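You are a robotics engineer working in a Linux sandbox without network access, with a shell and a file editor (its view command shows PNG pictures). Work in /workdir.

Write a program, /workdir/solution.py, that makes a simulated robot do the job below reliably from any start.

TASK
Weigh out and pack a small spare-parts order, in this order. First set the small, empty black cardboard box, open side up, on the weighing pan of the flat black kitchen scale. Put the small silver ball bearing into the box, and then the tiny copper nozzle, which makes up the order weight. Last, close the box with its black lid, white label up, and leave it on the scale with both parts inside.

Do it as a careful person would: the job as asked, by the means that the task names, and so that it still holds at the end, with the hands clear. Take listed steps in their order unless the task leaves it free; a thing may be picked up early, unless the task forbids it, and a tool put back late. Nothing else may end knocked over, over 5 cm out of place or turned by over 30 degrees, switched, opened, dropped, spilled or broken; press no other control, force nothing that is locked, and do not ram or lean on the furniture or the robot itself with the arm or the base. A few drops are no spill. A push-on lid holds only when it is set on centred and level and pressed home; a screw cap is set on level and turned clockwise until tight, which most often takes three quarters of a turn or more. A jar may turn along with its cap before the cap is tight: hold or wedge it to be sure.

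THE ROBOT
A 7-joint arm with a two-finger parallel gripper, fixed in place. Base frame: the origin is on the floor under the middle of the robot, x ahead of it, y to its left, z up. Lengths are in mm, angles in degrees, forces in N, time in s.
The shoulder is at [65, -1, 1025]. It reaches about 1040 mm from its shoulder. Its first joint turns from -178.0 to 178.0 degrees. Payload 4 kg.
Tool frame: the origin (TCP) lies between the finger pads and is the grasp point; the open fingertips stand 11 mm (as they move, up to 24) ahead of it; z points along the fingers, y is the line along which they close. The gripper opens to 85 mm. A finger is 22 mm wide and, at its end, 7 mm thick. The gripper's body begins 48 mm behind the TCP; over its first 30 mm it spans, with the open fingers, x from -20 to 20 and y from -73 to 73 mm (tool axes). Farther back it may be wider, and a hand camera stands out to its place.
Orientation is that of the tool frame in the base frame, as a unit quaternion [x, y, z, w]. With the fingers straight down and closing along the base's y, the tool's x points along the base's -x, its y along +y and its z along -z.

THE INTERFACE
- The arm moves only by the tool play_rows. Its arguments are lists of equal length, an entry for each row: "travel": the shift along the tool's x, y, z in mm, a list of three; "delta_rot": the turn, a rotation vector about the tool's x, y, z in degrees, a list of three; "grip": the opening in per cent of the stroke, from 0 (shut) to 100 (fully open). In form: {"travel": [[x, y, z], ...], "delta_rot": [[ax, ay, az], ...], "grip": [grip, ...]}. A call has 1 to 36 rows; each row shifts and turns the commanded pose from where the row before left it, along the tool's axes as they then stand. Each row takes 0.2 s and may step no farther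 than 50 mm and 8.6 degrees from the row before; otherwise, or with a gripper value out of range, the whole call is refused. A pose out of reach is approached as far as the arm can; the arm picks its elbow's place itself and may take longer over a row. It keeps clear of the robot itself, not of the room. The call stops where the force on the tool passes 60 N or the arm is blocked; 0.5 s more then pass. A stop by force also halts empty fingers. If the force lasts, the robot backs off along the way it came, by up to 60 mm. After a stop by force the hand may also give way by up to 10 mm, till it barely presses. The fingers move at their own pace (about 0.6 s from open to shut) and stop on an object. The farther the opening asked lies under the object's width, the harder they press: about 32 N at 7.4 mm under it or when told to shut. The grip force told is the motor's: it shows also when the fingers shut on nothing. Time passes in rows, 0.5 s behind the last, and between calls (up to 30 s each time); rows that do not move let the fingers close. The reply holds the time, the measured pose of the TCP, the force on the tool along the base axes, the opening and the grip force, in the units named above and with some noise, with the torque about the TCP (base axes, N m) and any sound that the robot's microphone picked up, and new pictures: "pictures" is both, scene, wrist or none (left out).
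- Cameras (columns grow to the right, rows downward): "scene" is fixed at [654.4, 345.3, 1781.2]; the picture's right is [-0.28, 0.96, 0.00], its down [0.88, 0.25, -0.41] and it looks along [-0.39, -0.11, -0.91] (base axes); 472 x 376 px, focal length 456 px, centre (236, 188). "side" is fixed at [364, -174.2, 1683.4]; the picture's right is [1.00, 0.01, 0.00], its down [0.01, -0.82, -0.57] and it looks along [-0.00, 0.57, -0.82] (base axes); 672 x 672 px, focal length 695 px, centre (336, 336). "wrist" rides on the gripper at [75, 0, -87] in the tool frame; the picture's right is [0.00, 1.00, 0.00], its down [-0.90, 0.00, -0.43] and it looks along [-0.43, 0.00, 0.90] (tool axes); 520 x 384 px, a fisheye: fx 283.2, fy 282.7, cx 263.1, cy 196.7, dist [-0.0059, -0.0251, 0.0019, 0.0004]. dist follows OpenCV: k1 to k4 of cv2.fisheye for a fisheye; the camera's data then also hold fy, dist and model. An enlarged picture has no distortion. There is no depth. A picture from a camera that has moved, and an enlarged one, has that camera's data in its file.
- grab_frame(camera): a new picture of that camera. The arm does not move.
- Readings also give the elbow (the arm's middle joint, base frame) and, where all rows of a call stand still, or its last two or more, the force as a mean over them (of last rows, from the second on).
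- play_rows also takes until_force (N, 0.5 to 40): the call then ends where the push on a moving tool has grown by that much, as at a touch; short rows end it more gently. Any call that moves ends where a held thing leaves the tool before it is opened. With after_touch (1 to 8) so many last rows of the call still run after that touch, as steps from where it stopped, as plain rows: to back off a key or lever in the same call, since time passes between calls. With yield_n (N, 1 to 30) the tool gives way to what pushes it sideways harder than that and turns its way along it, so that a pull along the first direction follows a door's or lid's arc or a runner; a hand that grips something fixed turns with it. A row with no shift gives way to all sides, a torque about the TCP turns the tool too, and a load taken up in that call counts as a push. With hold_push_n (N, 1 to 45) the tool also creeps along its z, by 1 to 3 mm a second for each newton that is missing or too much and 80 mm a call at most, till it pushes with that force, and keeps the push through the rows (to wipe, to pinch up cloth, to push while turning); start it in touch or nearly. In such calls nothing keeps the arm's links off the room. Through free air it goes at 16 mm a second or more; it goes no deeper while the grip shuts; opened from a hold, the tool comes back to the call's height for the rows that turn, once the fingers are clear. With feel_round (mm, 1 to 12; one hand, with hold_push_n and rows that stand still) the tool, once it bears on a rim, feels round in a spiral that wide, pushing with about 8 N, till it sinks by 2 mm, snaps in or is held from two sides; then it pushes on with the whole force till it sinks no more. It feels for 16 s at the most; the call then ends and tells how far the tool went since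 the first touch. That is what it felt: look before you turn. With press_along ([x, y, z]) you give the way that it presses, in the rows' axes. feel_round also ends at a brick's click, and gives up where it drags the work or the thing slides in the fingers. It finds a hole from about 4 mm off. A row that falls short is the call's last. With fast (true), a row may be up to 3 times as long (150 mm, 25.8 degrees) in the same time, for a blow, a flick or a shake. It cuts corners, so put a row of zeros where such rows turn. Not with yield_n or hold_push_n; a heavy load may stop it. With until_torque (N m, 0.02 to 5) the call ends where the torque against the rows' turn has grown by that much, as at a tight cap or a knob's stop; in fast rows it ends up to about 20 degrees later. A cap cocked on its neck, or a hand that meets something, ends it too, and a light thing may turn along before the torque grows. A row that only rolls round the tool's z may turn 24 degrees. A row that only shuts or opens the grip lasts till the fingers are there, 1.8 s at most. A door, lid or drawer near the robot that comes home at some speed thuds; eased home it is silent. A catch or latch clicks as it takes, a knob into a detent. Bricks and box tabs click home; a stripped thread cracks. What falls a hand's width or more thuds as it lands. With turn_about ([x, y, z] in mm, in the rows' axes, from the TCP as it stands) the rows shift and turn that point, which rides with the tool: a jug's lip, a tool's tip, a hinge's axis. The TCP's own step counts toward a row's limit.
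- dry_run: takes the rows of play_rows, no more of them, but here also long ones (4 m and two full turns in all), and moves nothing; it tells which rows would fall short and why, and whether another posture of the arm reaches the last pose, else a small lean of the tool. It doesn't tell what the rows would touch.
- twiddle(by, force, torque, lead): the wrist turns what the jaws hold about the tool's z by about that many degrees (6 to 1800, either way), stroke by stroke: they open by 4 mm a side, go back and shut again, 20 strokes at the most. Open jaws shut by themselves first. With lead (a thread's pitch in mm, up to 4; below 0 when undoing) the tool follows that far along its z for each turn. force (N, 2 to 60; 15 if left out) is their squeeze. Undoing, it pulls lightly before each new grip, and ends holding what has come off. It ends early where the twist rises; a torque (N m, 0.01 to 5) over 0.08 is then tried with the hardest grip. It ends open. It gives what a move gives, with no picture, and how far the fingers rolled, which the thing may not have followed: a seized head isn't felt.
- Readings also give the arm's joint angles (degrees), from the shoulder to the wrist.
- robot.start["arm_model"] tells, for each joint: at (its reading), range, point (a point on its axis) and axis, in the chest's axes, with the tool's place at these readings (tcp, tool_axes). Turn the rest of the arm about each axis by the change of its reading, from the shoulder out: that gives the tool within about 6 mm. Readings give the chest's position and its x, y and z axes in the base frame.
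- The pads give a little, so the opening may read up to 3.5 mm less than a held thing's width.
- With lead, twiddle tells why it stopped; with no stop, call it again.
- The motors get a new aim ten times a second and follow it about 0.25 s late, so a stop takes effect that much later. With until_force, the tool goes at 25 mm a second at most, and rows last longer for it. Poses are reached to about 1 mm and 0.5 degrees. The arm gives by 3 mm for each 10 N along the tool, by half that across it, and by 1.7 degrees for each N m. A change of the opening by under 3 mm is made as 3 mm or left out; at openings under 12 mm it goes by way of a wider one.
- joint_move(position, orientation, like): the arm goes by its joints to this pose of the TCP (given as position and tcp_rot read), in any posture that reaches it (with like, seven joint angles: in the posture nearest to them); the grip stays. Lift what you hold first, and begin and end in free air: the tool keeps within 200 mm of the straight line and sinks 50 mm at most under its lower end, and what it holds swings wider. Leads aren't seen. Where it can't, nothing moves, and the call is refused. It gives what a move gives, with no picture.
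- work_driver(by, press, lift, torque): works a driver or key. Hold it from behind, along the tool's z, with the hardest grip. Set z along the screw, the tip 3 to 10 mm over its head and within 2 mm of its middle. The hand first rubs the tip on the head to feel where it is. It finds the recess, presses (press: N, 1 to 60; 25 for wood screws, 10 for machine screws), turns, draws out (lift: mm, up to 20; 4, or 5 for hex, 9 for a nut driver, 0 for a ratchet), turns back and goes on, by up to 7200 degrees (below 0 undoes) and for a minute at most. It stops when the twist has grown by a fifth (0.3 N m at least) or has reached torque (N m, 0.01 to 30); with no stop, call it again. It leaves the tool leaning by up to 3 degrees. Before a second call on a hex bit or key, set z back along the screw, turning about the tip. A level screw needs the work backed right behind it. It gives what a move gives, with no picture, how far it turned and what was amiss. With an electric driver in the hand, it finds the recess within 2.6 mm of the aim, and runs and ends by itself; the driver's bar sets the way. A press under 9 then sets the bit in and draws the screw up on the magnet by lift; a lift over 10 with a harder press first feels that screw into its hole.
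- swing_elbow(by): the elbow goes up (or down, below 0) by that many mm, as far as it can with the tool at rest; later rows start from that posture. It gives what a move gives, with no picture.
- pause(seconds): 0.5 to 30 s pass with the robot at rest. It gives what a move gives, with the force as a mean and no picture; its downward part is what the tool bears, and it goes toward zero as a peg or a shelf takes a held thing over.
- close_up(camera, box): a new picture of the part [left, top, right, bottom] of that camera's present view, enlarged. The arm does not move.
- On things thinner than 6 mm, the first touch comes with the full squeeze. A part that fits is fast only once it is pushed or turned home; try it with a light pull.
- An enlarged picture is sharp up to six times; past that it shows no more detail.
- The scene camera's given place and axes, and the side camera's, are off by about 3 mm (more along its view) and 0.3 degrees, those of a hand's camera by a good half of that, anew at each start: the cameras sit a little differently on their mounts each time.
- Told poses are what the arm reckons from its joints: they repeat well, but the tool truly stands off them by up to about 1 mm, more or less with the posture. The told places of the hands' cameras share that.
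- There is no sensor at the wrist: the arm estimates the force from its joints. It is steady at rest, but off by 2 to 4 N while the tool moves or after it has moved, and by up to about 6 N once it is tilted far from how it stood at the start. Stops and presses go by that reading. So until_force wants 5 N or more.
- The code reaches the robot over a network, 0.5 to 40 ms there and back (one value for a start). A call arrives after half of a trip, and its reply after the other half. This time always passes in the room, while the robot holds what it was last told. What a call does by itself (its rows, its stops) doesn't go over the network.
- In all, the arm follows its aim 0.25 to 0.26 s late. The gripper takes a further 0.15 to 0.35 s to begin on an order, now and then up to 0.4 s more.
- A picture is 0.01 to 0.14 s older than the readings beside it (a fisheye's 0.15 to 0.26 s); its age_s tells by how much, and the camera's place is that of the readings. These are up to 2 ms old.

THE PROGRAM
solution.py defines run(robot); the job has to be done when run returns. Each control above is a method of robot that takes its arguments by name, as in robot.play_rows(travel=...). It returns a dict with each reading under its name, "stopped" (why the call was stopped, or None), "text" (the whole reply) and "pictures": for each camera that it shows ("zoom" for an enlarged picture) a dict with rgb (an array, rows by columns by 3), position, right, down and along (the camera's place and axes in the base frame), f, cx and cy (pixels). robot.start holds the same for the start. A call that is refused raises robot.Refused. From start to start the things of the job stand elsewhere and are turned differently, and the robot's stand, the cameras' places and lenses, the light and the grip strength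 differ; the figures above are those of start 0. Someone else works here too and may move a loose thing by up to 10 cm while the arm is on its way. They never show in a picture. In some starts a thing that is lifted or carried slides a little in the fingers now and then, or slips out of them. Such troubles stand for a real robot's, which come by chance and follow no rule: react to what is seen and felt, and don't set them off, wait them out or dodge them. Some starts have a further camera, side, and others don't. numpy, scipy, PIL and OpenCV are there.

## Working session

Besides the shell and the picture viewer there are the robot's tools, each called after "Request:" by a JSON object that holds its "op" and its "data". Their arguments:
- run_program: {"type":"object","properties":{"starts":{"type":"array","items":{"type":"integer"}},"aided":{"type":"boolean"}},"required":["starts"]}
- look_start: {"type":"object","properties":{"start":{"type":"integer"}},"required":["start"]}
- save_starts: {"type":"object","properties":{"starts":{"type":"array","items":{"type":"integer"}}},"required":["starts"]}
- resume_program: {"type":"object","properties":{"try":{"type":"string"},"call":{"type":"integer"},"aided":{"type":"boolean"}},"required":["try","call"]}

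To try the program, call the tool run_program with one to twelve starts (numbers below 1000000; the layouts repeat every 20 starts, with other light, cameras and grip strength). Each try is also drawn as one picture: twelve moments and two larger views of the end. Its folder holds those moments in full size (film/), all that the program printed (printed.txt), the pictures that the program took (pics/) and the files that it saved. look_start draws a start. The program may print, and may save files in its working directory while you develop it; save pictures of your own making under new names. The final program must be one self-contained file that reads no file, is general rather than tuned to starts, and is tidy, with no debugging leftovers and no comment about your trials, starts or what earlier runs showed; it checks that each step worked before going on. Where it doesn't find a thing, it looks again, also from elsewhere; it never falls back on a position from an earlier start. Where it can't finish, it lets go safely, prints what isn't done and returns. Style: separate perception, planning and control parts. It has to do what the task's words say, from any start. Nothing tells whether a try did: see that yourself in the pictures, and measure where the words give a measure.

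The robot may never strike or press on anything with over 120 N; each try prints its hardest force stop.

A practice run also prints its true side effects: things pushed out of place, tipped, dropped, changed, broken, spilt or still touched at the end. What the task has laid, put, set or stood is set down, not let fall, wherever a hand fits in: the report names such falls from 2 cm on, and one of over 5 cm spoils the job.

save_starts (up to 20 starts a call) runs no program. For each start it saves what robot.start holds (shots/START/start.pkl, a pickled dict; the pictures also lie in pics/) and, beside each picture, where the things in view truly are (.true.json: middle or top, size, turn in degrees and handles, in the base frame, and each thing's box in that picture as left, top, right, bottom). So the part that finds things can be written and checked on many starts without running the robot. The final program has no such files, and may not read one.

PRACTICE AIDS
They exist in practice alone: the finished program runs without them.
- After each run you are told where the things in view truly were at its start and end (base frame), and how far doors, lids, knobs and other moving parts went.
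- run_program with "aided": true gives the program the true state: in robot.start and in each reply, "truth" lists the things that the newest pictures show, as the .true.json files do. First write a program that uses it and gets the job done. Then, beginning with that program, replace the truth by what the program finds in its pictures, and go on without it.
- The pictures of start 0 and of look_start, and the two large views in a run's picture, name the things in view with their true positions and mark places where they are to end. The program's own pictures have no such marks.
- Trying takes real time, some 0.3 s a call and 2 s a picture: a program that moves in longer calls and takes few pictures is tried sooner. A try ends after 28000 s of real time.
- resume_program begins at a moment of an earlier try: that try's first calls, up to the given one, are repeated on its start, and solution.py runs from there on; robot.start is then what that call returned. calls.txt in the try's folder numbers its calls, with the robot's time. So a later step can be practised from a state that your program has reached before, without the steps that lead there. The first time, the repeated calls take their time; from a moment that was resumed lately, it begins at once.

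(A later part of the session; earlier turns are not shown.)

```bash
cd /workdir; cat src/d_scene.py src/e_plan.py
```

```text
# How each thing is found and held: spot finds it in a wide view and pinpoint in a close one,
# with a score of at least trust. It is gripped squeeze under its width, fingertips clear of its foot.
Kind = namedtuple("Kind", "name size spot pinpoint fit trust squeeze clear")
THE_BOX = Kind("box", BOX, spot_box, spot_rim, fit_box, 0.65, 4.5, 2.5)
THE_BEARING = Kind("bearing", BEARING, spot_bearing, spot_bearing, fit_bearing, 0.7, 7.5, 1.5)
THE_NOZZLE = Kind("nozzle", NOZZLE, spot_nozzle, spot_nozzle, None, 0.6, 5.0, 3.0)
THE_LID = Kind("lid", LID, spot_lid, spot_lid, fit_lid, 0.7, 4.8, 2.5)


def within(pose, size, points, margin=0.0):
    """Whether points lie over a thing's footprint, widened by a margin."""
    return np.all(abs(pose.inverse()(points)[..., :2]) <= np.array(size[:2]) / 2 + margin, axis=-1)


def is_closed(lid, box):
    """Whether the lid sits level and home on the box, which it may have nudged a little."""
    home = box.p[2] + BOX[2] + LID_WALL - LID[2]
    return lid.tilt < 3 and abs(lid.p[2] - home) < 2.2 and apart(lid.p, box.p) < 12


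class Scene:
    """What is known of the bench and the scale, and what follows for the things on them."""

    def __init__(self, bench):
        self.bench, self.scale = bench, None

    @property
    def pan(self):
        return self.scale @ Pose(PAN_MIDDLE)

    def height_at(self, point):
        on_scale = self.scale is not None and within(self.scale, SCALE, point)
        return self.bench.z + SCALE[2] * on_scale

    def learn_height(self, pose):
        """Corrects the bench's height by a thing that lies flat and was measured from close by."""
        error = pose.p[2] - self.height_at(pose.p)
        if abs(error) < 6 and pose.tilt < 2:
            self.bench = self.bench._replace(z=self.bench.z + error)
            self.scale = self.scale.shifted(error * UP)

    def is_on_pan(self, box):
        return box.tilt < 5 and within(self.pan, PAN, box(outline(BOX, 0)), -3).all()

    def find_scale(self, view, near, half):
        """Updates the scale's pose; returns whether it was seen."""
        best = spot_scale(view, self.bench, level(near[0], near[1], self.bench.z), half)[0]
        if best.score > 0.7:
            self.scale = best.pose
        return best.score > 0.7

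    def scale_is_in_place(self, view):
        """Whether those edges of the scale that lie ahead of the hand are where they were."""
        slab, steps = neutral(view, self.bench), []
        for a, b, _ in pieces(self.scale(outline(SCALE, SCALE[2])), 0):
            inwards = 12 * np.cross(UP, b - a) / np.linalg.norm(b - a)
            pixels = np.round(view.project(np.array([a + inwards, a - inwards]))).astype(int)
            if view.tool.inverse()(a)[0] > 25 and (pixels >= 0).all() and (pixels < slab.shape[::-1]).all():
                steps.append(slab[pixels[0, 1], pixels[0, 0]] - slab[pixels[1, 1], pixels[1, 0]] > 0.5)
        return sum(steps) >= 0.65 * len(steps)

    def find(self, kind, view, near, half, rough=False):
        """The best sighting within half of a point, on the bench or on the scale, or None."""
        heights = {self.height_at(near + half * np.array([x, y, 0])) for x in (-1, 0, 1) for y in (-1, 0, 1)}
        found = []
        for z in heights:
            spot = kind.spot if rough and z == self.bench.z else kind.pinpoint
            found += [one for one in spot(view, self.bench, level(near[0], near[1], z), half)
                      if self.height_at(one.pose.p) == z]
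        if kind.fit and not rough:
            found = [kind.fit(view, one.pose) for one in found if one.score > 0.3]
        best = max(found, key=lambda one: one.score, default=None)
        return best if best and best.score > kind.trust else None

    def confirm(self, kind, view, pose, half=8):
        """The exact pose of a thing that should be at about this one, or None if it isn't."""
        if kind.fit:
            found = [kind.fit(view, pose)]
            if found[0].score < 0.9:
                found += [kind.fit(view, one.pose) for one in kind.pinpoint(view, self.bench, pose, half)[:3]]
        else:
            found = [one._replace(pose=Pose(one.pose.p, pose.R)) for one in kind.pinpoint(view, self.bench, pose, 16)]
        best = max(found, key=lambda one: one.score, default=None)
        if best is None or best.score < kind.trust:
            return None
        if kind is THE_BOX and abs(nearest(best.pose.yaw - pose.yaw, 0)) > 90:
            return best.pose @ level(0, 0, 0, 180)
        return best.pose

    def contents(self, view, box):
        """The poses of the parts that lie on the box's floor, by name."""
        found = {}
        for kind in (THE_BEARING, THE_NOZZLE):
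            for one in kind.pinpoint(view, self.bench, box.shifted(FLOOR * UP), 40):
                if one.score > 0.55 and within(box, BOX - 2 * WALL, one.pose.p, 3 - kind.size[0] / 2):
                    found.setdefault(kind.name, one.pose)
        return found


class Map:
    """A plan of the bench: where the latest views showed wood, and how tall the rest may be."""

    CELL, HALF, LOW, TALL = 4, 1100, 18.0, 100.0

    def __init__(self, scene):
        y, x = np.mgrid[-self.HALF:self.HALF + 1:self.CELL, -self.HALF:self.HALF + 1:self.CELL]
        self.scene, self.cells, self.solid = scene, np.dstack([x, y, 0.0 * x]), np.ones(x.shape)

    def take_in(self, view):
        """Adds a view from above, except where the open fingers hide the bench."""
        bench = self.scene.bench
        solid = np.maximum(neutral(view, bench), np.float32(view.red > bench.red + 0.15))
        solid = cv2.GaussianBlur(solid, (0, 0), 0.4 * self.CELL * view.resolution(view.middle(bench.z)))
        down, right = (np.indices(solid.shape) - view.centre[::-1, None, None]) / view.f
        solid[(down > 0.12) & (abs(right) > 0.28)] = np.nan
        laid = view.on_plane(solid, level(0, 0, bench.z), self.HALF, 1 / self.CELL)
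        self.solid = np.where(np.isnan(laid), self.solid, laid)

    def at(self, layer, points):
        index = np.clip(np.round((points + self.HALF) / self.CELL).astype(int), 0, len(layer) - 1)
        return layer[index[..., 1], index[..., 0]]

    def heights(self, kind, pose):
        """Heights over the bench of all but one thing. Large shapes and the unseen count as tall."""
        scale = self.scene.scale
        solid = (self.solid > 0.5) & ~within(pose, kind.size, self.cells, 7)
        others = solid & ~within(scale, SCALE, self.cells, 10)
        labels, _ = ndimage.label(ndimage.binary_closing(others, iterations=2) | others, np.ones((3, 3)))
        heights = SCALE[2] * (within(scale, SCALE, self.cells, 1) | (solid & ~others))
        heights[within(scale @ Pose(BUTTON), (20, 20), self.cells)] = BUTTON[2] + 2
        for label, patch in enumerate(ndimage.find_objects(labels), 1):
            shape = labels[patch] == label
            large = max(shape.shape) * self.CELL > 90 and ndimage.binary_erosion(shape, iterations=2).any()
            heights[patch][shape] = self.TALL if large else self.LOW
        return heights

    def obstacles(self, kind, pose):
        """The tops of what stands on the bench round a thing, as points."""
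        labels, _ = ndimage.label(ndimage.binary_opening(self.solid < 0.5, iterations=4))
        wood = labels == 1 + np.argmax(np.bincount(labels.ravel())[1:])
        hull = cv2.convexHull(np.int32(np.argwhere(wood)[:, ::-1]))
        on_bench = cv2.fillConvexPoly(np.zeros(wood.shape, np.uint8), hull, 1) > 0
        heights = self.heights(kind, pose)
        near = on_bench & (heights > 0) & within(pose, (280, 280), self.cells)
        return self.cells[near] + (self.scene.bench.z + heights[near, None]) * UP

    def hazards(self, kind, pose):
        """How unwise it is to carry a thing over each place: near tall things, the edge, or loose things."""
        heights = self.heights(kind, pose)
        loose = (heights > 0) & ~(within(self.scene.scale, SCALE, self.cells, 10) & (heights <= SCALE[2]))
        to_tall, to_loose = (ndimage.distance_transform_edt(~m) * self.CELL for m in (heights == self.TALL, loose))
        return 60 * np.clip(1 - to_tall / 100, 0, 1) ** 2 + 3 * np.clip(1 - to_loose / (kind.size[0] / 2 + 25), 0, 1)

    def free_place(self, kind, pose):
        """The place nearest to a thing's own where it has bare bench all round."""
        room = ndimage.distance_transform_edt(self.heights(kind, pose) == 0) * self.CELL
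        cost = np.linalg.norm((self.cells - pose.p)[..., :2], axis=-1) + 20 * np.clip(70 - room, 0, None)
        return self.cells.reshape(-1, 3)[np.argmin(cost)] + self.scene.bench.z * UP


# ----------------------------------------------------------------------------- planning

SHOULDER, HAND_LENGTH = np.array([60.0, 0.0, 1025.0]), 309.5
REACH, EASY_REACH, MOST_ROLL = 724.0, 712.0, 140.0      # from shoulder to wrist; of the last joint
LOOK_HEIGHT, HOVER = 260.0, 42.0
CARRY = 24.0        # a carried thing's height over the pan: just above the box, so that a slip does no harm
USUAL_AZIMUTHS, ALL_AZIMUTHS = (10, 35, 60), (-40, -15, 10, 35, 60, 85, 110)

# A grip is the tool's pose in the thing's frame, and the thing's width between the pads.
Grip = namedtuple("Grip", "tool width")


def azimuth(point):
    return np.degrees(np.arctan2(point[1] - SHOULDER[1], point[0] - SHOULDER[0]))


def hand_frame(heading, lean=0.0):
    """Fingers down and camera towards the heading; a lean swings the fingertips that way too."""
    return turn(heading * UP) @ np.diag([1.0, -1.0, -1.0]) @ turn([0, lean, 0])


def lean_and_heading(tool):
    """Splits an orientation into a turn about a level axis and a heading near the arm's own."""
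    axis = np.cross(-UP, tool.R[:, 2])
    sine = max(np.linalg.norm(axis), 1e-9)
    lean = axis / sine * np.degrees(np.arctan2(sine, -tool.R[2, 2]))
    return lean, nearest(Pose(R=turn(-lean) @ tool.R).yaw, azimuth(tool.p))


def roll(tool):
    return abs(lean_and_heading(tool)[1] - azimuth(tool.p))


def reachable(tool, reach=REACH):
    return np.linalg.norm(tool([0, 0, -HAND_LENGTH]) - SHOULDER) < reach and roll(tool) < MOST_ROLL


def path(start, end, step):
    """Poses along a straight line; the hand turns the way that keeps its last joint in range."""
    (lean0, heading0), (lean1, heading1) = lean_and_heading(start), lean_and_heading(end)
    swing = abs(heading1 - heading0) + np.linalg.norm(lean1 - lean0)
    count = int(np.ceil(max(np.linalg.norm(end.p - start.p) / step, swing / 8, 1)))
    return [Pose(start.p + (end.p - start.p) * t,
                 turn(lean0 + (lean1 - lean0) * t) @ hand_frame(heading0 + (heading1 - heading0) * t))
            for t in np.arange(1, count + 1) / count]


def leaned_into_reach(tool, pivot):
    """The pose, leaned outwards about a point as little as is needed to reach it."""
    for lean in range(0, 45, 2):
        leaned = Pose(pivot, turn(lean * direction(azimuth(pivot) - 90))) @ tool.shifted(-pivot)
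        if reachable(leaned):
            break
    return leaned


def look_pose(point, height):
    """The camera looks straight down from a height over the point, or from as near as it gets."""
    R = hand_frame(azimuth(point), CAMERA_PITCH)
    tool = Pose(point + height * UP - R @ CAMERA_PLACE, R)
    while not reachable(tool, EASY_REACH) and apart(tool.p, SHOULDER) > 400:
        tool = tool.shifted(-5 * direction(azimuth(point)))
    return tool


def survey_poses(azimuths):
    """Places from which the camera looks down on the bench in front of the robot."""
    rings = [(400, 560)[::(-1) ** i] for i in range(len(azimuths))]
    return [look_pose(SHOULDER + radius * direction(angle), 265)
            for angle, radii in zip(azimuths, rings) for radius in radii]


def crowding(points, obstacles, margin):
    """How far, on average, points come nearer than a margin to the columns under the obstacles."""
    if not len(obstacles):
        return 0.0
    offset = points[:, None] - obstacles
    offset[..., 2] = offset[..., 2].clip(0)
    return np.mean(np.clip(margin - np.linalg.norm(offset, axis=2).min(1), 0, None))


def hand_crowding(tool, opening, obstacles):
    tip, half = fingertip(opening), opening / 2
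    fingers = [(x, side * y, z) for x in (-11, 0, 11) for side in (-1, 1)
               for y, z in ((half, tip), (half + FINGER_END, tip), (half + FINGER_THICK, tip - 6))]
    body = [(x, y, -48) for x in (-30, 30) for y in (-73, 0, 73)] + [(100, y, -70) for y in (-25, 25)]
    return 40 * crowding(tool(fingers), obstacles, 7) + 3 * crowding(tool(body), obstacles, 12)


def leanings(kind, heading, width, shift, lying):
    """One way to take a thing, with the hand leaning ever more; the pads stay upright.

    The small parts are held towards the pads' edge: the nozzle where the camera sees it,
    and either of them towards the corner that dips when the hand leans.
    """
    for lean in range(0, 46, 3):
        along = {THE_NOZZLE.name: 5 - lean / 3, THE_BEARING.name: -lean / 3}.get(kind.name, 0)
        along, R = np.clip(along + shift, -7, 7), hand_frame(heading, lean)
        height = (1.0 if lying else kind.clear) + (FINGER_WIDTH / 2 - 3 + along) * np.sin(np.radians(lean))
        yield Grip(Pose(height * UP - R @ [along, 0, fingertip(width)], R), width), lean


def plan_grip(kind, pose, obstacles, floor, goals, lying, failed):
    """The cheapest grip that the arm reaches, here and with the thing at one of the goals.

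    failed lists tool poses from which a grip has come to nothing; these are not repeated.
    """
    def feasible(grip):
        tool = pose @ grip.tool
        return (reachable(tool, EASY_REACH) and reachable(tool.shifted(HOVER * UP))
                and (not goals or any(reachable(goal @ grip.tool) for goal in goals)))

    obstacles = obstacles[obstacles[:, 2] > floor + 3]
    boxy = kind is THE_BOX or kind is THE_LID
    options = []
    for heading in range(0, 360, 180 if lying else 90 if boxy else 15):
        lengthwise = boxy and heading % 180 != 0
        for shift in (0, -6, 6):
            ways = leanings(kind, heading, kind.size[0 if lengthwise else 1], shift, lying)
            grip, lean = next((way for way in ways if feasible(way[0])), (None, 0))
            if grip:
                tool = pose @ grip.tool
                repeats = sum(apart(tool.p, old.p) < 4 and abs(nearest(tool.yaw - old.yaw, 0, 180)) < 25 for old in failed)
                cost = lean + abs(shift) + 25 * lengthwise + 0.05 * roll(tool) + 60 * repeats
                options.append((cost + hand_crowding(tool, grip.width + 12, obstacles), grip))
    if not options:
        return None
    best = min(options, key=lambda option: option[0])[1]
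    tips = (pose @ best.tool)(outline([FINGER_WIDTH - 6, best.width + 2 * FINGER_END], fingertip(best.width)))
    return best._replace(tool=best.tool.shifted(max(0.0, floor + 1 - tips[:, 2].min()) * UP))


def plan_detour(start, end, chart, hazards):
    """The point by way of which a thing is best carried from start to end."""
    across = np.cross(UP, end - start) / max(apart(start, end), 1.0)
    vias = np.array([start + (end - start) * along + across * aside
                     for along in (0.3, 0.5, 0.1, 0.7) for aside in np.arange(-180, 181, 15)])
    t, cost = np.linspace(0, 1, 40)[:, None, None], 0
    for point in (start, end):
        hazard = chart.at(hazards, point + (vias - point) * t).mean(0)
        cost = cost + np.linalg.norm(vias - point, axis=1) * (1 + hazard)
    return vias[np.argmin(cost.round())]


def handiest(poses, grip):
    """Of several poses for a held thing, the one that suits the arm best."""
    return min(poses, key=lambda pose: 1000 * (not reachable(pose @ grip.tool)) + roll(pose @ grip.tool))


def both_ways(pose):
    return [pose, pose @ level(0, 0, 0, 180)]


def plan_drop(kind, grip, box, others):
    """The tool's pose that holds a part just over the box's floor, fingers and part clear of all else."""
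    inner, radius = BOX[:2] / 2 - WALL, kind.size[0] / 2
    along = grip.tool.inverse()(kind.size[2] / 2 * UP)[0]
    fingers = np.array([FINGER_WIDTH / 2, (grip.width + 3) / 2 + FINGER_END])
    places = np.dstack(np.mgrid[-20:20.1:0.5, -14:14.1:0.5]).reshape(-1, 2)
    inward = box.inverse()(SHOULDER)[:2]
    best, most = None, -np.inf
    for heading in range(0, 360, 90):
        tcps = places - along * direction(heading)[:2]
        room = np.minimum((inner - abs(tcps) - fingers[::-1 if heading % 180 else 1]).min(1),
                          (inner - abs(places) - radius).min(1))
        for other in others:
            room = np.minimum(room, np.linalg.norm(places - box.inverse()(other.p)[:2], axis=1) - radius - BEARING[0] / 2)
        aside = np.linalg.norm(places, axis=1) + 0.1 * places[:, 0] * np.sign(inward[0])
        merit = np.minimum(room, 4.0) if others else np.minimum(room, 2.5) + 0.05 * aside
        tips = box([*tcps[np.argmax(merit)], 10.0])
        tool = Pose(tips + fingertip(grip.width) * UP, hand_frame(box.yaw + heading))
        if roll(tool) < MOST_ROLL and merit.max() - roll(tool) / 1000 > most:
            best, most = leaned_into_reach(tool, tips), merit.max() - roll(tool) / 1000
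    return best


def plan_closing(box, grip):
    """Tool poses that hook one inner corner of the tilted lid over the rim and then level it.

    The hooked corner draws the box into line, so that the far walls come down outside it.
    Returns the pose above the box, the poses of the hooking, and the pose with the lid home.
    """
    box = min(both_ways(box), key=lambda pose: abs(nearest(pose.yaw - azimuth(pose.p), 0)))
    way_round = box.inverse() @ handiest(both_ways(box.shifted(20 * UP)), grip)
    rim_corner = BOX * [-0.5, -0.5, 1]
    lid_corner = (LID - 2 * LID_WALL) * [-0.5, -0.5, 0]

    def tool(inwards, height, tilt):
        corner = Pose(rim_corner + [inwards, inwards, height], turn(np.array([6.5, -5.0, 0]) * tilt))
        return box @ corner @ Pose(-lid_corner, way_round.R) @ grip.tool

    hooking = [tool(-2.5, height, 1) for height in np.linspace(6, -3, 5)[1:]]
    hooking += [tool(inwards, -3, 1) for inwards in np.linspace(-2.5, 1, 5)[1:]]
    hooking += [tool(1 + 0.8 * t, -3, 1 - t) for t in np.linspace(0, 1, 9)[1:]]
    return tool(-2.5, 6, 1), hooking, tool(1.8, LID_WALL - LID[2], 0)
```

```bash
cd /workdir; cat src/f_arm.py src/g_job.py
```

```text
# ----------------------------------------------------------------------------- control

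class Setback(Exception):
    """A step didn't go as planned; the job looks again and goes on from what it sees."""


class GiveUp(Exception):
    """The job can't be finished."""


class Arm:
    """Moves the hand to poses in the base frame and takes pictures with its camera."""

    def __init__(self, robot):
        self.robot, self.reply = robot, robot.start
        self.aim, self.asked, self.gripping = self.pose, FULL_OPENING, False
        self.lens = robot.start["pictures"]["wrist"]

    @property
    def pose(self):
        return Pose(self.reply["position"], Rotation.from_quat(self.reply["tcp_rot"]).as_matrix())

    @property
    def holds(self):
        return self.reply["gripper_force"] > 4 and self.reply["width"] > self.asked + 1.5

    def off_by(self, pose):
        """The distance from a pose, with a degree counted as a millimetre."""
        return max(np.linalg.norm(self.pose.p - pose.p), np.linalg.norm(turn_of(self.pose.R.T @ pose.R)))

    def follow(self, poses, until_force=None):
        """Runs through poses; returns whether a touch ended the move."""
        options = {"until_force": until_force} if until_force else {}
        for first in range(0, len(poses), 36):
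            part = poses[first:first + 36]
            rows = [a.inverse() @ b for a, b in zip([self.aim] + part, part)]
            self.reply = self.robot.play_rows(
                travel=[row.p.tolist() for row in rows], delta_rot=[turn_of(row.R).tolist() for row in rows],
                grip=[100 * self.asked / FULL_OPENING] * len(rows), **options)
            stopped, short = self.reply["stopped"], self.off_by(part[-1]) > 8
            self.aim = self.pose if stopped or short else part[-1]
            if self.gripping and not self.holds:
                self.gripping = False
                raise Setback("the thing slipped out of the fingers")
            if (stopped or short) and not until_force:
                raise Setback(stopped or "the arm fell short")
            if stopped or short:
                return True
        return False

    def move(self, pose, step=40.0):
        """Goes straight to a pose through free air and comes to rest there."""
        self.follow(path(self.aim, pose, step) + [pose])
        if self.off_by(pose) > 2:
            self.aim = self.pose

    def settle(self, pose):
        """Goes to a nearby pose and takes out what the joints fall short by."""
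        self.move(pose, 20)
        for _ in range(2):
            if self.off_by(pose) > 0.7:
                self.aim = self.pose
                self.move(pose)

    def feel(self, pose, force=7.0, step=1.5):
        """Goes slowly towards a pose; returns whether it touched something on the way."""
        touched = self.follow(path(self.aim, pose, step), force) or self.off_by(pose) > 3.5
        if touched:
            self.aim = self.pose
        return touched

    def rise(self, by, step=20.0):
        above = self.aim.shifted(by * UP)
        self.move(leaned_into_reach(above, above([0, 0, fingertip(self.asked)])), step)

    def jaws(self, opening):
        self.asked, self.gripping = opening, False
        self.follow([self.aim])

    def grip(self, opening):
        """Closes the jaws; returns whether there is something between them."""
        self.jaws(opening)
        self.gripping = self.holds
        return self.gripping

    def unwind(self, pose):
        """Goes to a pose by the joints, into a posture with the elbow up and room to turn."""
        try:
            self.reply = self.robot.joint_move(
                position=pose.p.tolist(), orientation=Rotation.from_matrix(pose.R).as_quat().tolist(),
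                like=[azimuth(pose.p), 10, 0, 80, 0, 70, 0])
            self.aim = self.pose
        except self.robot.Refused:
            pass
        self.move(pose)

    def picture(self, point=None, radius=None):
        """An enlarged picture of the ground round a point, or of most of what the camera sees."""
        box = [123, 20, 403, 270]
        if point is not None:
            ray = (self.pose @ MOUNT).inverse()(point)
            aside = max(np.hypot(ray[0], ray[1]), 1e-6)
            middle = ray[:2] / aside * np.arctan2(aside, ray[2]) * self.lens["f"] + [self.lens["cx"], self.lens["cy"]]
            half = self.lens["f"] * np.arctan(radius / np.linalg.norm(ray))
            limit = np.array(self.lens["rgb"].shape[1::-1])
            box = [int(v) for v in (*np.clip(middle - half, 0, limit - 30), *np.clip(middle + half, 30, limit))]
        return self.robot.close_up(camera="wrist", box=box)["pictures"]["zoom"]


# ----------------------------------------------------------------------------- the job

# A thing in the hand: how it is held, and where it was taken from.
Held = namedtuple("Held", "kind grip origin")


class Job:
    """Looks at how far the order has come, does the next step, and looks again."""

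    MOST_STEPS = 16

    def __init__(self, robot):
        self.arm, self.mount, self.scene, self.map = Arm(robot), MOUNT, None, None
        self.overview = []          # the latest views of the whole bench
        self.places = {}            # where each thing was last seen or let go
        self.failed_grips = []
        self.box, self.inside, self.held = None, {}, None
        self.lid_taken, self.left = False, "the box is not on the scale"

    def do(self):
        for _ in range(self.MOST_STEPS):
            try:
                step = self.next_step()
                if step is None:
                    return self.arm.move(look_pose(self.box.p, LOOK_HEIGHT + 60))
                step()
            except Setback as setback:
                print(f"Trying again: {setback}.")
                self.let_go()
        raise GiveUp("too many setbacks")

    # Looking.

    def look(self, point=None, radius=None):
        return View(self.arm.picture(point, radius), self.arm.pose, self.mount)

    def look_down(self, point, radius=150, height=LOOK_HEIGHT):
        self.arm.asked = FULL_OPENING
        self.arm.move(look_pose(point, height))
        return self.look(point, radius)

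    def survey(self, azimuths):
        """Pictures of the bench from above, each with the tool's pose."""
        shots, poses = [], survey_poses(azimuths)
        self.arm.asked = FULL_OPENING
        if self.arm.pose.p[2] < poses[0].p[2] - 60:
            self.arm.move(look_pose(self.arm.pose.p * [1, 1, 0] + SHOULDER[2] * UP, 265))
        self.arm.unwind(poses[0])
        for pose in poses:
            self.arm.move(pose, 48)
            shots.append((self.arm.picture(), self.arm.pose))
        return shots

    def get_bearings(self):
        """Calibrates the camera, measures the bench and finds the scale."""
        for azimuths in (USUAL_AZIMUTHS, ALL_AZIMUTHS):
            shots = self.survey(azimuths)
            self.mount = calibrate_mount([picture for picture, _ in shots])
            self.overview = [View(picture, tool, self.mount) for picture, tool in shots]
            self.scene = Scene(measure_bench(self.overview))
            self.map = Map(self.scene)
            for view in self.overview:
                self.map.take_in(view)
            if any(self.scene.find_scale(view, view.middle(self.scene.bench.z), 220) for view in self.overview[::-1]):
                return
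        raise GiveUp("the scale was not found")

    def locate_scale(self, view=None):
        """Updates the scale's pose, from the given view if that shows it."""
        near = self.scene.scale.p
        if not (view and self.scene.find_scale(view, near, 110)):
            view = self.look_down(near, 230, 380)
            self.map.take_in(view)
            if not self.scene.find_scale(view, near, 130):
                self.get_bearings()

    def likely_places(self, kind):
        """Places to look for a thing: where it was, on the scale, and wherever a survey shows one."""
        if kind.name in self.places:
            yield self.places[kind.name]
        for azimuths in (None, USUAL_AZIMUTHS, ALL_AZIMUTHS):
            if azimuths:
                self.overview = [View(*shot, self.mount) for shot in self.survey(azimuths)]
            elif kind.name in self.places:
                continue
            found = [self.scene.find(kind, view, view.middle(self.scene.bench.z), 280, True) for view in self.overview]
            for one in distinct(filter(None, found), 60, 3):
                yield one.pose.p
            yield self.scene.pan.p

    def locate(self, kind):
        """A thing's exact pose, and a wide view from straight above it."""
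        for place in self.likely_places(kind):
            for _ in range(4):
                view = self.look_down(place * [1, 1, 0] + self.scene.bench.z * UP)
                rough = (self.scene.find(kind, view, place, 16, True)
                         or self.scene.find(kind, view, place, 120, True))
                if rough is None:
                    break
                place, aside = rough.pose.p, apart(rough.pose.p, place)
                exact = aside < 25 and self.scene.find(kind, self.look(place, 50), place, 12)
                if exact:
                    self.places[kind.name] = exact.pose.p
                    return exact.pose, view
        raise GiveUp(f"the {kind.name} was not found")

    def next_step(self):
        """Checks the state of the order and returns the step that is due, or None when it is done."""
        if self.scene is None:
            return self.get_bearings
        if self.lid_taken:
            lid = self.lid_on_box()
            if lid is not None:
                return None if is_closed(lid, self.box) else self.close_box
        self.box, view = self.locate(THE_BOX)
        if apart(self.box.p, self.scene.pan.p) < 120:
            self.map.take_in(view)
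            self.locate_scale(view)
        self.inside = self.scene.contents(self.look(self.box.p, 50), self.box)
        if not self.scene.is_on_pan(self.box):
            self.left = "the box is not on the scale's pan"
            return self.set_box
        for kind in (THE_BEARING, THE_NOZZLE):
            if kind.name not in self.inside:
                self.left = f"the {kind.name} is not in the box, and the box is open"
                return lambda: self.put_in(kind)
        self.left = "the box is not closed"
        return self.close_box

    def lid_on_box(self):
        """The lid's pose if it lies on the box, well or badly."""
        view = self.look_down(self.box.p, 65, 170)
        lid = self.scene.find(THE_LID, view, self.box.p, 35)
        if lid is None or lid.pose.p[2] < self.box.p[2] + 2:
            return None
        self.places[THE_LID.name] = lid.pose.p
        return lid.pose

    # Handling.

    def pick(self, kind, goals=()):
        """Takes a thing and lifts it, making sure up to the last moment that it hasn't been moved."""
        arm, scene = self.arm, self.scene
        pose, view = self.locate(kind)
        self.map.take_in(view)
        obstacles = self.map.obstacles(kind, pose)
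        if kind is not THE_BOX:
            obstacles = np.vstack([obstacles, [self.box(a) for a, _, _ in pieces(outline(BOX, BOX[2]), 0, 3)]])
        lying = kind is THE_NOZZLE and is_lying(self.look(pose.p, 50), scene.bench, pose)
        if kind is THE_BEARING:
            pose = level(*pose.p)
        grip = plan_grip(kind, pose, obstacles, scene.height_at(pose.p), goals, lying, self.failed_grips)
        if grip is None:
            raise GiveUp(f"the {kind.name} is out of reach")
        arm.asked = grip.width + 12
        arm.move((pose @ grip.tool).shifted(HOVER * UP))
        self.failed_grips.append(pose @ grip.tool)
        pose = self.recheck(kind, pose, 6)
        arm.settle((pose @ grip.tool).shifted(20 * UP))
        if arm.feel(pose @ grip.tool, 9, 4) and arm.off_by(pose @ grip.tool) > 4:
            raise Setback(f"the fingers met something on the way to the {kind.name}")
        pose = self.recheck(kind, pose, 4)
        scene.learn_height(pose)
        arm.settle(pose @ grip.tool)
        if not arm.grip(grip.width - kind.squeeze):
            raise Setback(f"the fingers missed the {kind.name}")
        self.failed_grips.pop()
        self.held = Held(kind, grip, pose)

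    def recheck(self, kind, pose, tolerance):
        """The pose of a thing as seen from where the hand is now."""
        now = self.scene.confirm(kind, self.look(pose.p + kind.size[2] / 2 * UP, kind.size[0] / 2 + 20), pose)
        if now is None or apart(now.p, pose.p) > tolerance:
            raise Setback(f"the {kind.name} has moved")
        return level(*now.p) if kind is THE_BEARING else now

    def carry(self, goal):
        """Lifts the held thing to the height of a goal and takes it there, round what is in the way."""
        arm, (kind, grip, origin) = self.arm, self.held
        thing = arm.aim @ grip.tool.inverse()
        lift = max(0.0, goal.p[2] - thing(outline(kind.size, 0))[:, 2].min())
        start = thing.p + lift * UP
        arm.rise(lift, 15)
        if apart(start, goal.p) > 80:
            via = plan_detour(start, goal.p, self.map, self.map.hazards(kind, origin))
            arm.move(leaned_into_reach(arm.aim.shifted(via - start), via), 28)
        arm.move(leaned_into_reach(goal @ grip.tool, goal.p), 28)

    def set_down(self, pose):
        """Lowers the held thing until it touches at about this pose, lets go and rises."""
        arm, grip = self.arm, self.held.grip
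        tool = leaned_into_reach(pose @ grip.tool, pose.p)
        arm.move(tool.shifted(9 * UP), 15)
        if not arm.feel(tool.shifted(-10 * UP)):
            raise Setback(f"there is nothing under the {self.held.kind.name}")
        arm.move(arm.aim.shifted(0.7 * UP))
        self.release(grip.width + 12)

    def release(self, opening):
        self.arm.jaws(opening)
        self.places[self.held.kind.name], self.held = self.arm.pose([0, 0, fingertip(opening)]), None
        self.arm.rise(HOVER)

    def put_aside(self):
        """Sets the held thing down on a free place on the bench."""
        kind, grip, origin = self.held
        place = self.map.free_place(kind, origin)
        pose = handiest([level(*place, yaw) for yaw in range(0, 360, 30)], grip)
        self.carry(pose.shifted((SCALE[2] + CARRY) * UP))
        self.set_down(pose)

    def let_go(self):
        """Puts aside what is still in the hand, and takes the open hand clear of the things."""
        try:
            if self.held and self.arm.gripping:
                return self.put_aside()
        except Setback as setback:
            print(f"Letting go: {setback}.")
        if self.held:
            self.release(self.held.grip.width + 6)
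        else:
            self.arm.rise(HOVER)

    def bring_to_box(self, plan):
        """Carries the held thing to just short of the box, from where the camera sees into that.

        plan gives the tool's pose at the box. Goes on when the box is where it was last seen.
        """
        for _ in range(3):
            before, tool = self.box, plan()
            short = self.box.p - 65 * direction(lean_and_heading(tool)[1]) + CARRY * UP
            self.carry(Pose(short, tool.R @ self.held.grip.tool.R.T))
            view = self.look(before.p + BOX[2] / 2 * UP, 60)
            box = self.scene.confirm(THE_BOX, view, before, 30)
            if box is None or not self.scene.is_on_pan(box):
                break
            self.box, self.inside = box, self.scene.contents(view, box)
            if apart(box.p, before.p) < 3:
                return
        raise Setback("the box has moved")

    # The steps.

    def set_box(self):
        self.pick(THE_BOX, both_ways(self.scene.pan.shifted(12 * UP)))
        goal = handiest(both_ways(self.scene.pan), self.held.grip)
        self.carry(goal.shifted((CARRY if self.held.origin.p[2] > goal.p[2] - 5 else 12) * UP))
        if not self.scene.scale_is_in_place(self.look(goal.p + 30 * direction(self.arm.pose.yaw), 130)):
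            self.put_aside()
            return self.locate_scale()
        self.set_down(goal)

    def put_in(self, kind):
        def plan():
            others = [pose for name, pose in self.inside.items() if name != kind.name]
            return plan_drop(kind, self.held.grip, self.box, others)

        arm = self.arm
        self.pick(kind)
        self.bring_to_box(plan)
        tool = plan()
        arm.move(leaned_into_reach(tool.shifted((CARRY - 6) * UP), tool.p), 25)
        arm.settle(tool.shifted(14 * UP))
        box = fit_box(self.look(self.box.p + BOX[2] / 2 * UP, 45), self.box)
        if box.score < 0.5 or apart(box.pose.p, self.box.p) > 3:
            raise Setback("the box has moved")
        if arm.feel(tool) and arm.pose.p[2] > tool.p[2] + 8:
            raise Setback(f"the {kind.name} met something over the box")
        self.release(self.held.grip.width + 3)

    def close_box(self):
        def plan():
            return handiest(both_ways(self.box.shifted(CARRY * UP)), self.held.grip) @ self.held.grip.tool

        arm, self.lid_taken = self.arm, True
        self.pick(THE_LID, both_ways(self.box.shifted(CARRY * UP)))
        for _ in range(3):
            self.bring_to_box(plan)
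            if len(self.inside) < 2:
                raise Setback("a part is missing from the box")
            self.measure_lid()
            arm.move(plan_closing(self.box, self.held.grip)[0].shifted(3 * UP), 25)
            self.measure_lid()
            above, hooking, home = plan_closing(self.box, self.held.grip)
            arm.settle(above)
            arm.follow(hooking)
            arm.feel(home.shifted(-12 * UP), 12, 1)
            if is_closed(self.measure_lid(), self.box):
                arm.move(arm.aim.shifted(0.7 * UP))
                return self.release(self.held.grip.width + 12)
        raise Setback("the lid doesn't go on")

    def measure_lid(self):
        """Measures how the lid sits in the fingers, which squash it a little; returns its pose."""
        grip = self.held.grip
        guess = self.arm.pose @ grip.tool.inverse()
        across = abs(grip.tool.R[:, 1]).round()
        lid = fit_lid(self.look(guess.p + LID[2] / 2 * UP, 48), guess, 0.03 * across)
        if lid.score < THE_LID.trust:
            raise Setback("the lid has shifted in the fingers")
        self.held = self.held._replace(grip=grip._replace(tool=lid.pose.inverse() @ self.arm.pose))
        return lid.pose


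def run(robot):
    job = Job(robot)
    try:
        job.do()
        print("Done: the box stands closed on the scale with the bearing and the nozzle in it.")
    except (GiveUp, Setback, robot.Refused) as reason:
        try:
            job.let_go()
        except (Setback, robot.Refused) as trouble:
            print(f"The hand could not be taken clear: {trouble}.")
        print(f"Not done: {job.left} ({reason}).")
```

```bash
cd /workdir; cat dev/trace.py dev/inject.py dev/sc1.py; head -c 600 dev/layouts.py; echo; cat dev/load.py dev/replay.py; ls -d */ ; ls runs 2>/dev/null | tail -20
```

```text
# ---- dev tracing (never in the final file)
import time as _time, traceback as _tb, pickle as _pk
_LOG = open("log.txt", "w")
_T = {}
_NM = {"box": "nozzle box", "lid": "nozzle box lid", "bearing": "ball bearing", "nozzle": "copper nozzle"}
def _log(*a): print(*a, file=_LOG, flush=True)
def _f(x):
    if isinstance(x, Pose):
        return f"[{x.p[0]:.1f} {x.p[1]:.1f} {x.p[2]:.1f} y{x.yaw:.1f} t{x.tilt:.1f}]"
    if isinstance(x, Kind): return x.name
    if isinstance(x, View): return f"V{getattr(x, 'n', '')}"
    if isinstance(x, Sighting): return f"{x.score:.2f}{_f(x.pose)}"
    if isinstance(x, Grip): return f"grip{_f(x.tool)}w{x.width}"
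    if isinstance(x, np.ndarray): return str(x.round(1)) if x.size < 5 else f"arr{x.shape}"
    if isinstance(x, (list, tuple)): return "(" + ",".join(_f(y) for y in x[:3]) + ")"
    if isinstance(x, dict): return "{" + ",".join(k + _f(v) for k, v in x.items()) + "}"
    if isinstance(x, (float, np.floating)): return f"{x:.2f}"
    if isinstance(x, (Job, Scene, Arm, Map)): return ""
    return str(x)[:60] if not callable(x) else getattr(x, "__name__", "")
def _tr(name):
    t = _T.get(_NM.get(name, ""))
    return f" TRUE {t['centre']} y{t['yaw']} t{t['tilt']} foot{t['foot_top_z'][0]}" if t else ""
_C = []
def _s(x):
    if isinstance(x, Pose): return ("pose", x.p, x.R)
    if isinstance(x, Kind): return ("kind", x.name)
    if isinstance(x, View): return ("view", x.n)
    return ("raw", x)
def _wrap(owner, name):
    f = owner[name] if isinstance(owner, dict) else getattr(owner, name)
    def g(*a, **k):
        t0 = _time.process_time()
        if isinstance(a[0], Scene): _C.append(dict(name=name, args=[_s(x) for x in a[1:]], bench=tuple(a[0].bench), scale=_s(a[0].scale), truth=dict(_T)))
        kn = [x.name for x in a if isinstance(x, Kind)] or {"measure_lid": ["lid"], "bring_to_box": ["box"], "lid_on_box": ["lid"]}.get(name)
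        try: r = f(*a, **k)
        except Exception as e:
            _log(f"{name}({' '.join(map(_f, a))}) RAISED {type(e).__name__} {e}" + (_tr(kn[0]) if kn else "")); raise
        _log(f"{name}({' '.join(map(_f, a))}) -> {_f(r)} {_time.process_time() - t0:.1f}s" + (_tr(kn[0]) if kn else ""))
        return r
    if isinstance(owner, dict): owner[name] = g
    else: setattr(owner, name, g)
for _n in "find find_scale confirm contents scale_is_in_place".split(): _wrap(Scene, _n)
for _n in "next_step locate pick measure_lid bring_to_box lid_on_box let_go put_aside".split(): _wrap(Job, _n)
for _n in "plan_grip plan_drop plan_detour is_lying is_closed measure_bench calibrate_mount".split(): _wrap(globals(), _n)
_fb = fit_box
def fit_box(view, guess):
    r = _fb(view, guess); _log(f"fit_box({_f(view)} {_f(guess)}) -> {_f(r)}" + _tr("box")); return r
_V = []
_vi = View.__init__
def _vinit(self, picture, tool, mount):
    _vi(self, picture, tool, mount); self.n = len(_V)
    _V.append(dict(pic=dict(picture, rgb=picture["rgb"].astype(np.uint8)), p=tool.p, R=tool.R, mount=mount.p, truth=dict(_T)))
View.__init__ = _vinit
class _R:
    def __init__(s, r):
        s.r, s.start, s.Refused, s.n = r, r.start, r.Refused, 0
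    def __getattr__(s, name):
        def g(**k):
            rep = getattr(s.r, name)(**k); s.n += 1
            for t in rep.get("truth") or []: _T[t["name"]] = t
            if "position" in rep:
                P = Pose(rep["position"], Rotation.from_quat(rep["tcp_rot"]).as_matrix())
                extra = [l[:90] for l in rep["text"].split("\n") if "reach" in l or "sound" in l or "hear" in l]
                _log(f"   #{s.n} {name[:5]} n{len(k.get('grip', []))} {_f(P)} w{rep['width']}/{rep['gripper_force']} F{rep['wrist_force']} j3={rep['joint angles'][2]} j4={rep['joint angles'][3]} t{rep['time_s']} {(rep['stopped'] or '')[:50]} {extra or ''}")
            return rep
        return g
_run = run
def run(robot):
    try: _run(_R(robot))
    except Exception:
        _log(_tb.format_exc()); raise
    finally:
        for v in _V: v["pic"]["rgb"] = cv2.imencode(".png", v["pic"]["rgb"])[1]
        _pk.dump(_V, open("views.pkl", "wb")); _pk.dump(_C, open("scene_calls.pkl", "wb"))

# ---- dev: drop a thing on purpose, to practise recovery
def _layout(start):
    for t in start["truth"]:
        if t["name"] == "nozzle box":
            return min(_LAY, key=lambda i: apart(_LAY[i], t["centre"]))
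_carry, _state = Job.carry, {}
def _carry2(self, goal):
    sc = _state.get("sc")
    if sc and self.held.kind.name == sc[0]:
        _state["sc"] = None
        name, frame, x, y, yaw = sc
        base = {"scale": self.scene.scale, "box": self.box, "bearing": self.inside.get("bearing")}[frame]
        if frame == "box": base = min(both_ways(base), key=lambda p: abs(nearest(p.yaw - 45, 0)))
        p = base([x, y, 0]); p[2] = self.scene.pan.p[2] + (12 if name == "box" else CARRY)
        g = handiest(both_ways(level(*p, base.yaw + yaw)), self.held.grip)
        _carry(self, g)
        self.arm.jaws(self.held.grip.width + 5)
        _log("INJECTED", sc)
        raise Setback(f"injected {sc}")
    return _carry(self, goal)
Job.carry = _carry2
_run2 = run
def run(robot):
    _state["sc"] = _SC.get(_layout(robot.start))
    _run2(robot)
_SC = {1: ("nozzle","scale",-40,-170,0), 2: ("nozzle","box",-5,-30,0), 3: ("nozzle","bearing",3,3,0), 4: ("lid","scale",10,-93,20),
       5: ("lid","box",-12,6,0), 7: ("lid","box",-34,-5,0), 8: ("bearing","scale",10,-85,0), 10: ("bearing","box",-23,0,0),
       11: ("bearing","box",-29,0,0), 14: ("box","scale",10,-92,20)}
_LAY={0: [331.0, 342.0], 1: [477.0, 169.0], 2: [543.0, 83.0], 3: [486.0, 372.0], 4: [641.0, 82.0], 5: [570.0, 445.0], 6: [554.0, 210.0], 7: [610.0, 458.0], 8: [497.0, 91.0], 9: [579.0, 364.0], 10: [424.0, 234.0], 11: [586.0, 282.0], 12: [365.0, 367.0], 13: [579.0, 362.0], 14: [548.0, 572.0], 15: [441.0, 320.0], 16: [553.0, 392.0], 17: [533.0, 393.0], 18: [569.0, 561.0], 19: [599.0, 322.0]}

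import glob,pickle,sys,os,numpy as np,cv2
sys.path.insert(0,'/workdir/dev')
from mont import mont
def core(upto='z'):
    src=''.join(open(f).read() for f in sorted(glob.glob('/workdir/src/*.py')) if os.path.basename(f)[0]<=upto)
    open('/tmp/core_mod.py','w').write(src); ns={}
    exec(compile(src,'/tmp/core_mod.py','exec'),ns); return ns
def shots(run): return pickle.load(open(f'/workdir/runs/{run}/shots.pkl','rb'))
RUNS=[f'008_start{i}' for i in (0,1,2,3,6,7,8,12,14,18)]
def draw(view,edges,pose,good=None,g=0.7,k=1):
    im=(255*(view.rgb[...,::-1]/255.)**g).astype(np.uint8).copy()
    if k!=1: im=cv2.resize(im,None,fx=k,fy=k,interpolation=cv2.INTER_CUBIC)
    for i,(a,b,s) in enumerate(edges):
        pa,pb=[tuple((((view.project(pose(p))+0.5)*k-0.5)*16).round().astype(int).tolist()) for p in (a,b)]
        cv2.line(im,pa,pb,(0,255,0) if good is None or good[i]>0.15 else (0,0,255),1,cv2.LINE_AA,4)
    return im
def views(ns,run):
    S=shots(run); m=ns['calibrate_mount']([s['pic'] for s in S if s['tag']=='survey'])
    for s in S: s['v']=ns['View'](s['pic'],ns['Pose'](s['p'],s['R']),m)
    return S,m
def true(ns,s,name):
    t=s['truth'][name]; yaw=t['yaw']+(90 if 'scale' in name else 0)
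    return ns['level'](*t['centre'][:2],t['foot_top_z'][0],yaw)
np.set_printoptions(precision=2,suppress=True,linewidth=200)
def rv(ns,run):
    """views of a traced run"""
    V=pickle.load(open(f'/workdir/runs/{run}/views.pkl','rb'))
    class L:
        def __len__(s): return len(V)
        def truth(s,i): return V[i]['truth']
        def __getitem__(s,i):
            v=V[i]; pic=dict(v['pic'],rgb=cv2.imdecode(v['pic']['rgb'],1))
            return ns['View'](pic,ns['Pose'](v['p'],v['R']),ns['Pose'](v['mount'],ns['MOUNT'].R))
    return L()
def im(view,g=0.6): return (255*(view.rgb[...,::-1]/255.)**g).astype(np.uint8)
import sys,time; sys.path.insert(0,'/workdir/dev')
from load import *
NM={"box":"nozzle box","lid":"nozzle box lid","bearing":"ball bearing","nozzle":"copper nozzle"}
def calls(ns,run):
    V=rv(ns,run); K={k.name:k for k in (ns['THE_BOX'],ns['THE_LID'],ns['THE_BEARING'],ns['THE_NOZZLE'])}
    def un(x):
        return {'pose':lambda:ns['Pose'](x[1],x[2]),'kind':lambda:K[x[1]],'view':lambda:x[1],'raw':lambda:x[1]}[x[0]]()
    for c in pickle.load(open(f'/workdir/runs/{run}/scene_calls.pkl','rb')):
        sc=ns['Scene'](ns['Bench'](*c['bench'])); sc.scale=un(c['scale']); c['scene']=sc
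        c['vi']=[x[1] for x in c['args'] if x[0]=='view'][0]; c['V']=V
        c['kind']=([x[1] for x in c['args'] if x[0]=='kind'] or [None])[0]
        c['get']=lambda c=c:[V[x[1]] if x[0]=='view' else un(x) for x in c['args']]
        yield c
def runs(*pre): return sorted(os.path.basename(r) for p in pre for r in glob.glob(f'/workdir/runs/{p}*') if os.path.exists(r+'/scene_calls.pkl'))
__pycache__/
dev/
pics/
runs/
shots/
src/
start0/
v/
011_start7
011_start8
011_start9
012_start13
012_start14
012_start15
012_start16
012_start17
012_start18
012_start19
013_start1
013_start10
013_start11
013_start14
013_start2
013_start3
013_start4
013_start5
013_start7
013_start8
```

```bash
cd /workdir; grep -v '^   #' runs/013_start14/log.txt | awk '/INJECTED/{f=1} f' | grep -v '^fit_box' | cut -c1-230 | head -50
```

```text
INJECTED ('box', 'scale', 10, -92, 20)
let_go() -> None 0.0s
find( box V14 [465.7 433.9 914.2] 16 True) -> 0.83[476.3 421.0 879.9 y45.0 t0.0] 0.1s TRUE [473.0, 426.0, 897.0] y51.0 t27 foot880.0
find( box V15 [476.3 421.  879.9] 12) -> None 0.5s TRUE [473.0, 426.0, 897.0] y51.0 t27 foot880.0
find( box V16 [476.3 421.  879.9] 16 True) -> 0.84[477.5 419.8 879.9 y45.0 t0.0] 0.0s TRUE [473.0, 426.0, 897.0] y51.0 t27 foot880.0
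find( box V17 [477.5 419.8 879.9] 12) -> None 0.5s TRUE [473.0, 426.0, 897.0] y51.0 t27 foot880.0
find( box V18 [477.5 419.8 879.9] 16 True) -> 0.84[477.5 419.8 879.9 y45.0 t0.0] 0.0s TRUE [473.0, 426.0, 897.0] y51.0 t27 foot880.0
find( box V19 [477.5 419.8 879.9] 12) -> 0.67[477.1 425.5 873.7 y51.3 t0.0] 0.5s TRUE [473.0, 426.0, 897.0] y51.0 t27 foot880.0
locate( box) -> ([477.1 425.5 873.7 y51.3 t0.0],V18) 1.7s TRUE [473.0, 426.0, 897.0] y51.0 t27 foot880.0
find_scale( V18 [394.  492.5 879.9] 110) -> False 0.3s
find_scale( V20 [394.  492.5 879.9] 130) -> True 0.3s
contents( V21 [477.1 425.5 873.7 y51.3 t0.0]) -> {} 0.0s
next_step() -> set_box 2.4s
find( box V22 [477.1 425.5 873.7] 16 True) -> 0.83[477.1 420.8 879.9 y45.0 t0.0] 0.1s TRUE [473.0, 426.0, 897.0] y51.0 t27 foot880.0
find( box V23 [477.1 420.8 879.9] 12) -> None 0.5s TRUE [473.0, 426.0, 897.0] y51.0 t27 foot880.0
find( box V24 [477.1 420.8 879.9] 16 True) -> 0.83[478.3 419.6 879.9 y45.0 t0.0] 0.0s TRUE [473.0, 426.0, 897.0] y51.0 t27 foot880.0
find( box V25 [478.3 419.6 879.9] 12) -> 0.65[476.7 424.7 873.6 y51.4 t0.0] 0.4s TRUE [473.0, 426.0, 897.0] y51.0 t27 foot880.0
locate( box) -> ([476.7 424.7 873.6 y51.4 t0.0],V24) 1.1s TRUE [473.0, 426.0, 897.0] y51.0 t27 foot880.0
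plan_grip(box [476.7 424.7 873.6 y51.4 t0.0] arr(1738, 3) 879.89 ([406.7 505.3 909.9 y45.0 t0.0],[406.7 505.3 909.9 y-135.0 t0.0]) False ()) -> grip[-0.0 -6.0 28.4 y-90.0 t0.0]w53.5 0.0s TRUE [473.0, 426.0, 897.0] y51.0 t27 foot88
confirm( box V26 [476.7 424.7 873.6 y51.4 t0.0]) -> [471.7 428.6 870.7 y52.0 t0.0] 0.6s TRUE [473.0, 426.0, 897.0] y51.0 t27 foot880.0
pick( box ([406.7 505.3 909.9 y45.0 t0.0],[406.7 505.3 909.9 y-135.0 t0.0])) RAISED Setback the box has moved TRUE [473.0, 426.0, 897.0] y51.0 t27 foot880.0
let_go() -> None 0.0s
find( box V27 [476.7 424.7 873.6] 16 True) -> 0.83[477.8 421.2 879.9 y45.0 t0.0] 0.1s TRUE [473.0, 426.0, 897.0] y51.0 t27 foot880.0
find( box V28 [477.8 421.2 879.9] 12) -> None 0.7s TRUE [473.0, 426.0, 897.0] y51.0 t27 foot880.0
find( box V29 [477.8 421.2 879.9] 16 True) -> 0.84[477.8 421.2 879.9 y45.0 t0.0] 0.0s TRUE [473.0, 426.0, 897.0] y51.0 t27 foot880.0
find( box V30 [477.8 421.2 879.9] 12) -> None 0.5s TRUE [473.0, 426.0, 897.0] y51.0 t27 foot880.0
find( box V31 [477.8 421.2 879.9] 16 True) -> 0.84[477.8 421.2 879.9 y45.0 t0.0] 0.0s TRUE [473.0, 426.0, 897.0] y51.0 t27 foot880.0
find( box V32 [477.8 421.2 879.9] 12) -> 0.66[476.4 424.9 873.2 y51.3 t0.0] 0.7s TRUE [473.0, 426.0, 897.0] y51.0 t27 foot880.0
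locate( box) -> ([476.4 424.9 873.2 y51.3 t0.0],V31) 2.1s TRUE [473.0, 426.0, 897.0] y51.0 t27 foot880.0
find_scale( V31 [394.  492.5 879.9] 110) -> False 0.3s
find_scale( V33 [394.  492.5 879.9] 130) -> True 0.3s
contents( V34 [476.4 424.9 873.2 y51.3 t0.0]) -> {} 0.0s
next_step() -> set_box 2.9s
find( box V35 [476.4 424.9 873.2] 16 True) -> 0.83[476.4 420.1 879.9 y45.0 t0.0] 0.1s TRUE [473.0, 426.0, 897.0] y51.0 t27 foot880.0
find( box V36 [476.4 420.1 879.9] 12) -> None 0.5s TRUE [473.0, 426.0, 897.0] y51.0 t27 foot880.0
find( box V37 [476.4 420.1 879.9] 16 True) -> 0.84[477.6 421.3 879.9 y45.0 t0.0] 0.0s TRUE [473.0, 426.0, 897.0] y51.0 t27 foot880.0
find( box V38 [477.6 421.3 879.9] 12) -> None 0.4s TRUE [473.0, 426.0, 897.0] y51.0 t27 foot880.0
find( box V39 [477.6 421.3 879.9] 16 True) -> 0.84[477.6 421.3 879.9 y45.0 t0.0] 0.0s TRUE [473.0, 426.0, 897.0] y51.0 t27 foot880.0
find( box V40 [477.6 421.3 879.9] 12) -> 0.66[476.4 424.7 873.5 y51.3 t0.0] 0.5s TRUE [473.0, 426.0, 897.0] y51.0 t27 foot880.0
locate( box) -> ([476.4 424.7 873.5 y51.3 t0.0],V39) 1.6s TRUE [473.0, 426.0, 897.0] y51.0 t27 foot880.0
plan_grip(box [476.4 424.7 873.5 y51.3 t0.0] arr(1744, 3) 879.89 ([406.7 505.3 909.9 y45.0 t0.0],[406.7 505.3 909.9 y-135.0 t0.0]) False ([481.4 420.9 901.9 y-38.6 t0.0])) -> grip[0.0 0.0 28.4 y-90.0 t0.0]w53.5 0.0s TRUE [473.0, 4
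confirm( box V41 [476.4 424.7 873.5 y51.3 t0.0]) -> None 0.4s TRUE [473.0, 426.0, 897.0] y51.0 t27 foot880.0
pick( box ([406.7 505.3 909.9 y45.0 t0.0],[406.7 505.3 909.9 y-135.0 t0.0])) RAISED Setback the box has moved TRUE [473.0, 426.0, 897.0] y51.0 t27 foot880.0
let_go() -> None 0.0s
find( box V42 [476.4 424.7 873.5] 16 True) -> 0.84[477.5 421.1 879.9 y45.0 t0.0] 0.1s TRUE [473.0, 426.0, 897.0] y51.0 t27 foot880.0
find( box V43 [477.5 421.1 879.9] 12) -> None 0.7s TRUE [473.0, 426.0, 897.0] y51.0 t27 foot880.0
find( box V44 [477.5 421.1 879.9] 16 True) -> 0.84[477.5 421.1 879.9 y45.0 t0.0] 0.0s TRUE [473.0, 426.0, 897.0] y51.0 t27 foot880.0
find( box V45 [477.5 421.1 879.9] 12) -> 0.69[476.3 424.8 873.1 y51.3 t0.0] 0.6s TRUE [473.0, 426.0, 897.0] y51.0 t27 foot880.0
locate( box) -> ([476.3 424.8 873.1 y51.3 t0.0],V44) 1.6s TRUE [473.0, 426.0, 897.0] y51.0 t27 foot880.0
find_scale( V44 [394.  492.5 879.9] 110) -> False 0.2s
```

```bash
cd /workdir; grep -h "slipped\|Trying" runs/01[012]_start*/printed.txt | sort | uniq -c; grep -H "slipped" runs/01[012]_start*/log.txt | cut -c1-200 | head -30
```

```text
      3 Trying again: the bearing has moved.
     19 Trying again: the box has moved.
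      7 Trying again: the thing slipped out of the fingers.
      1 Trying again: there is nothing under the box.
runs/012_start13/log.txt:bring_to_box( plan) RAISED Setback the thing slipped out of the fingers TRUE [481.0, 508.0, 905.0] y45.0 t0 foot898.0
```

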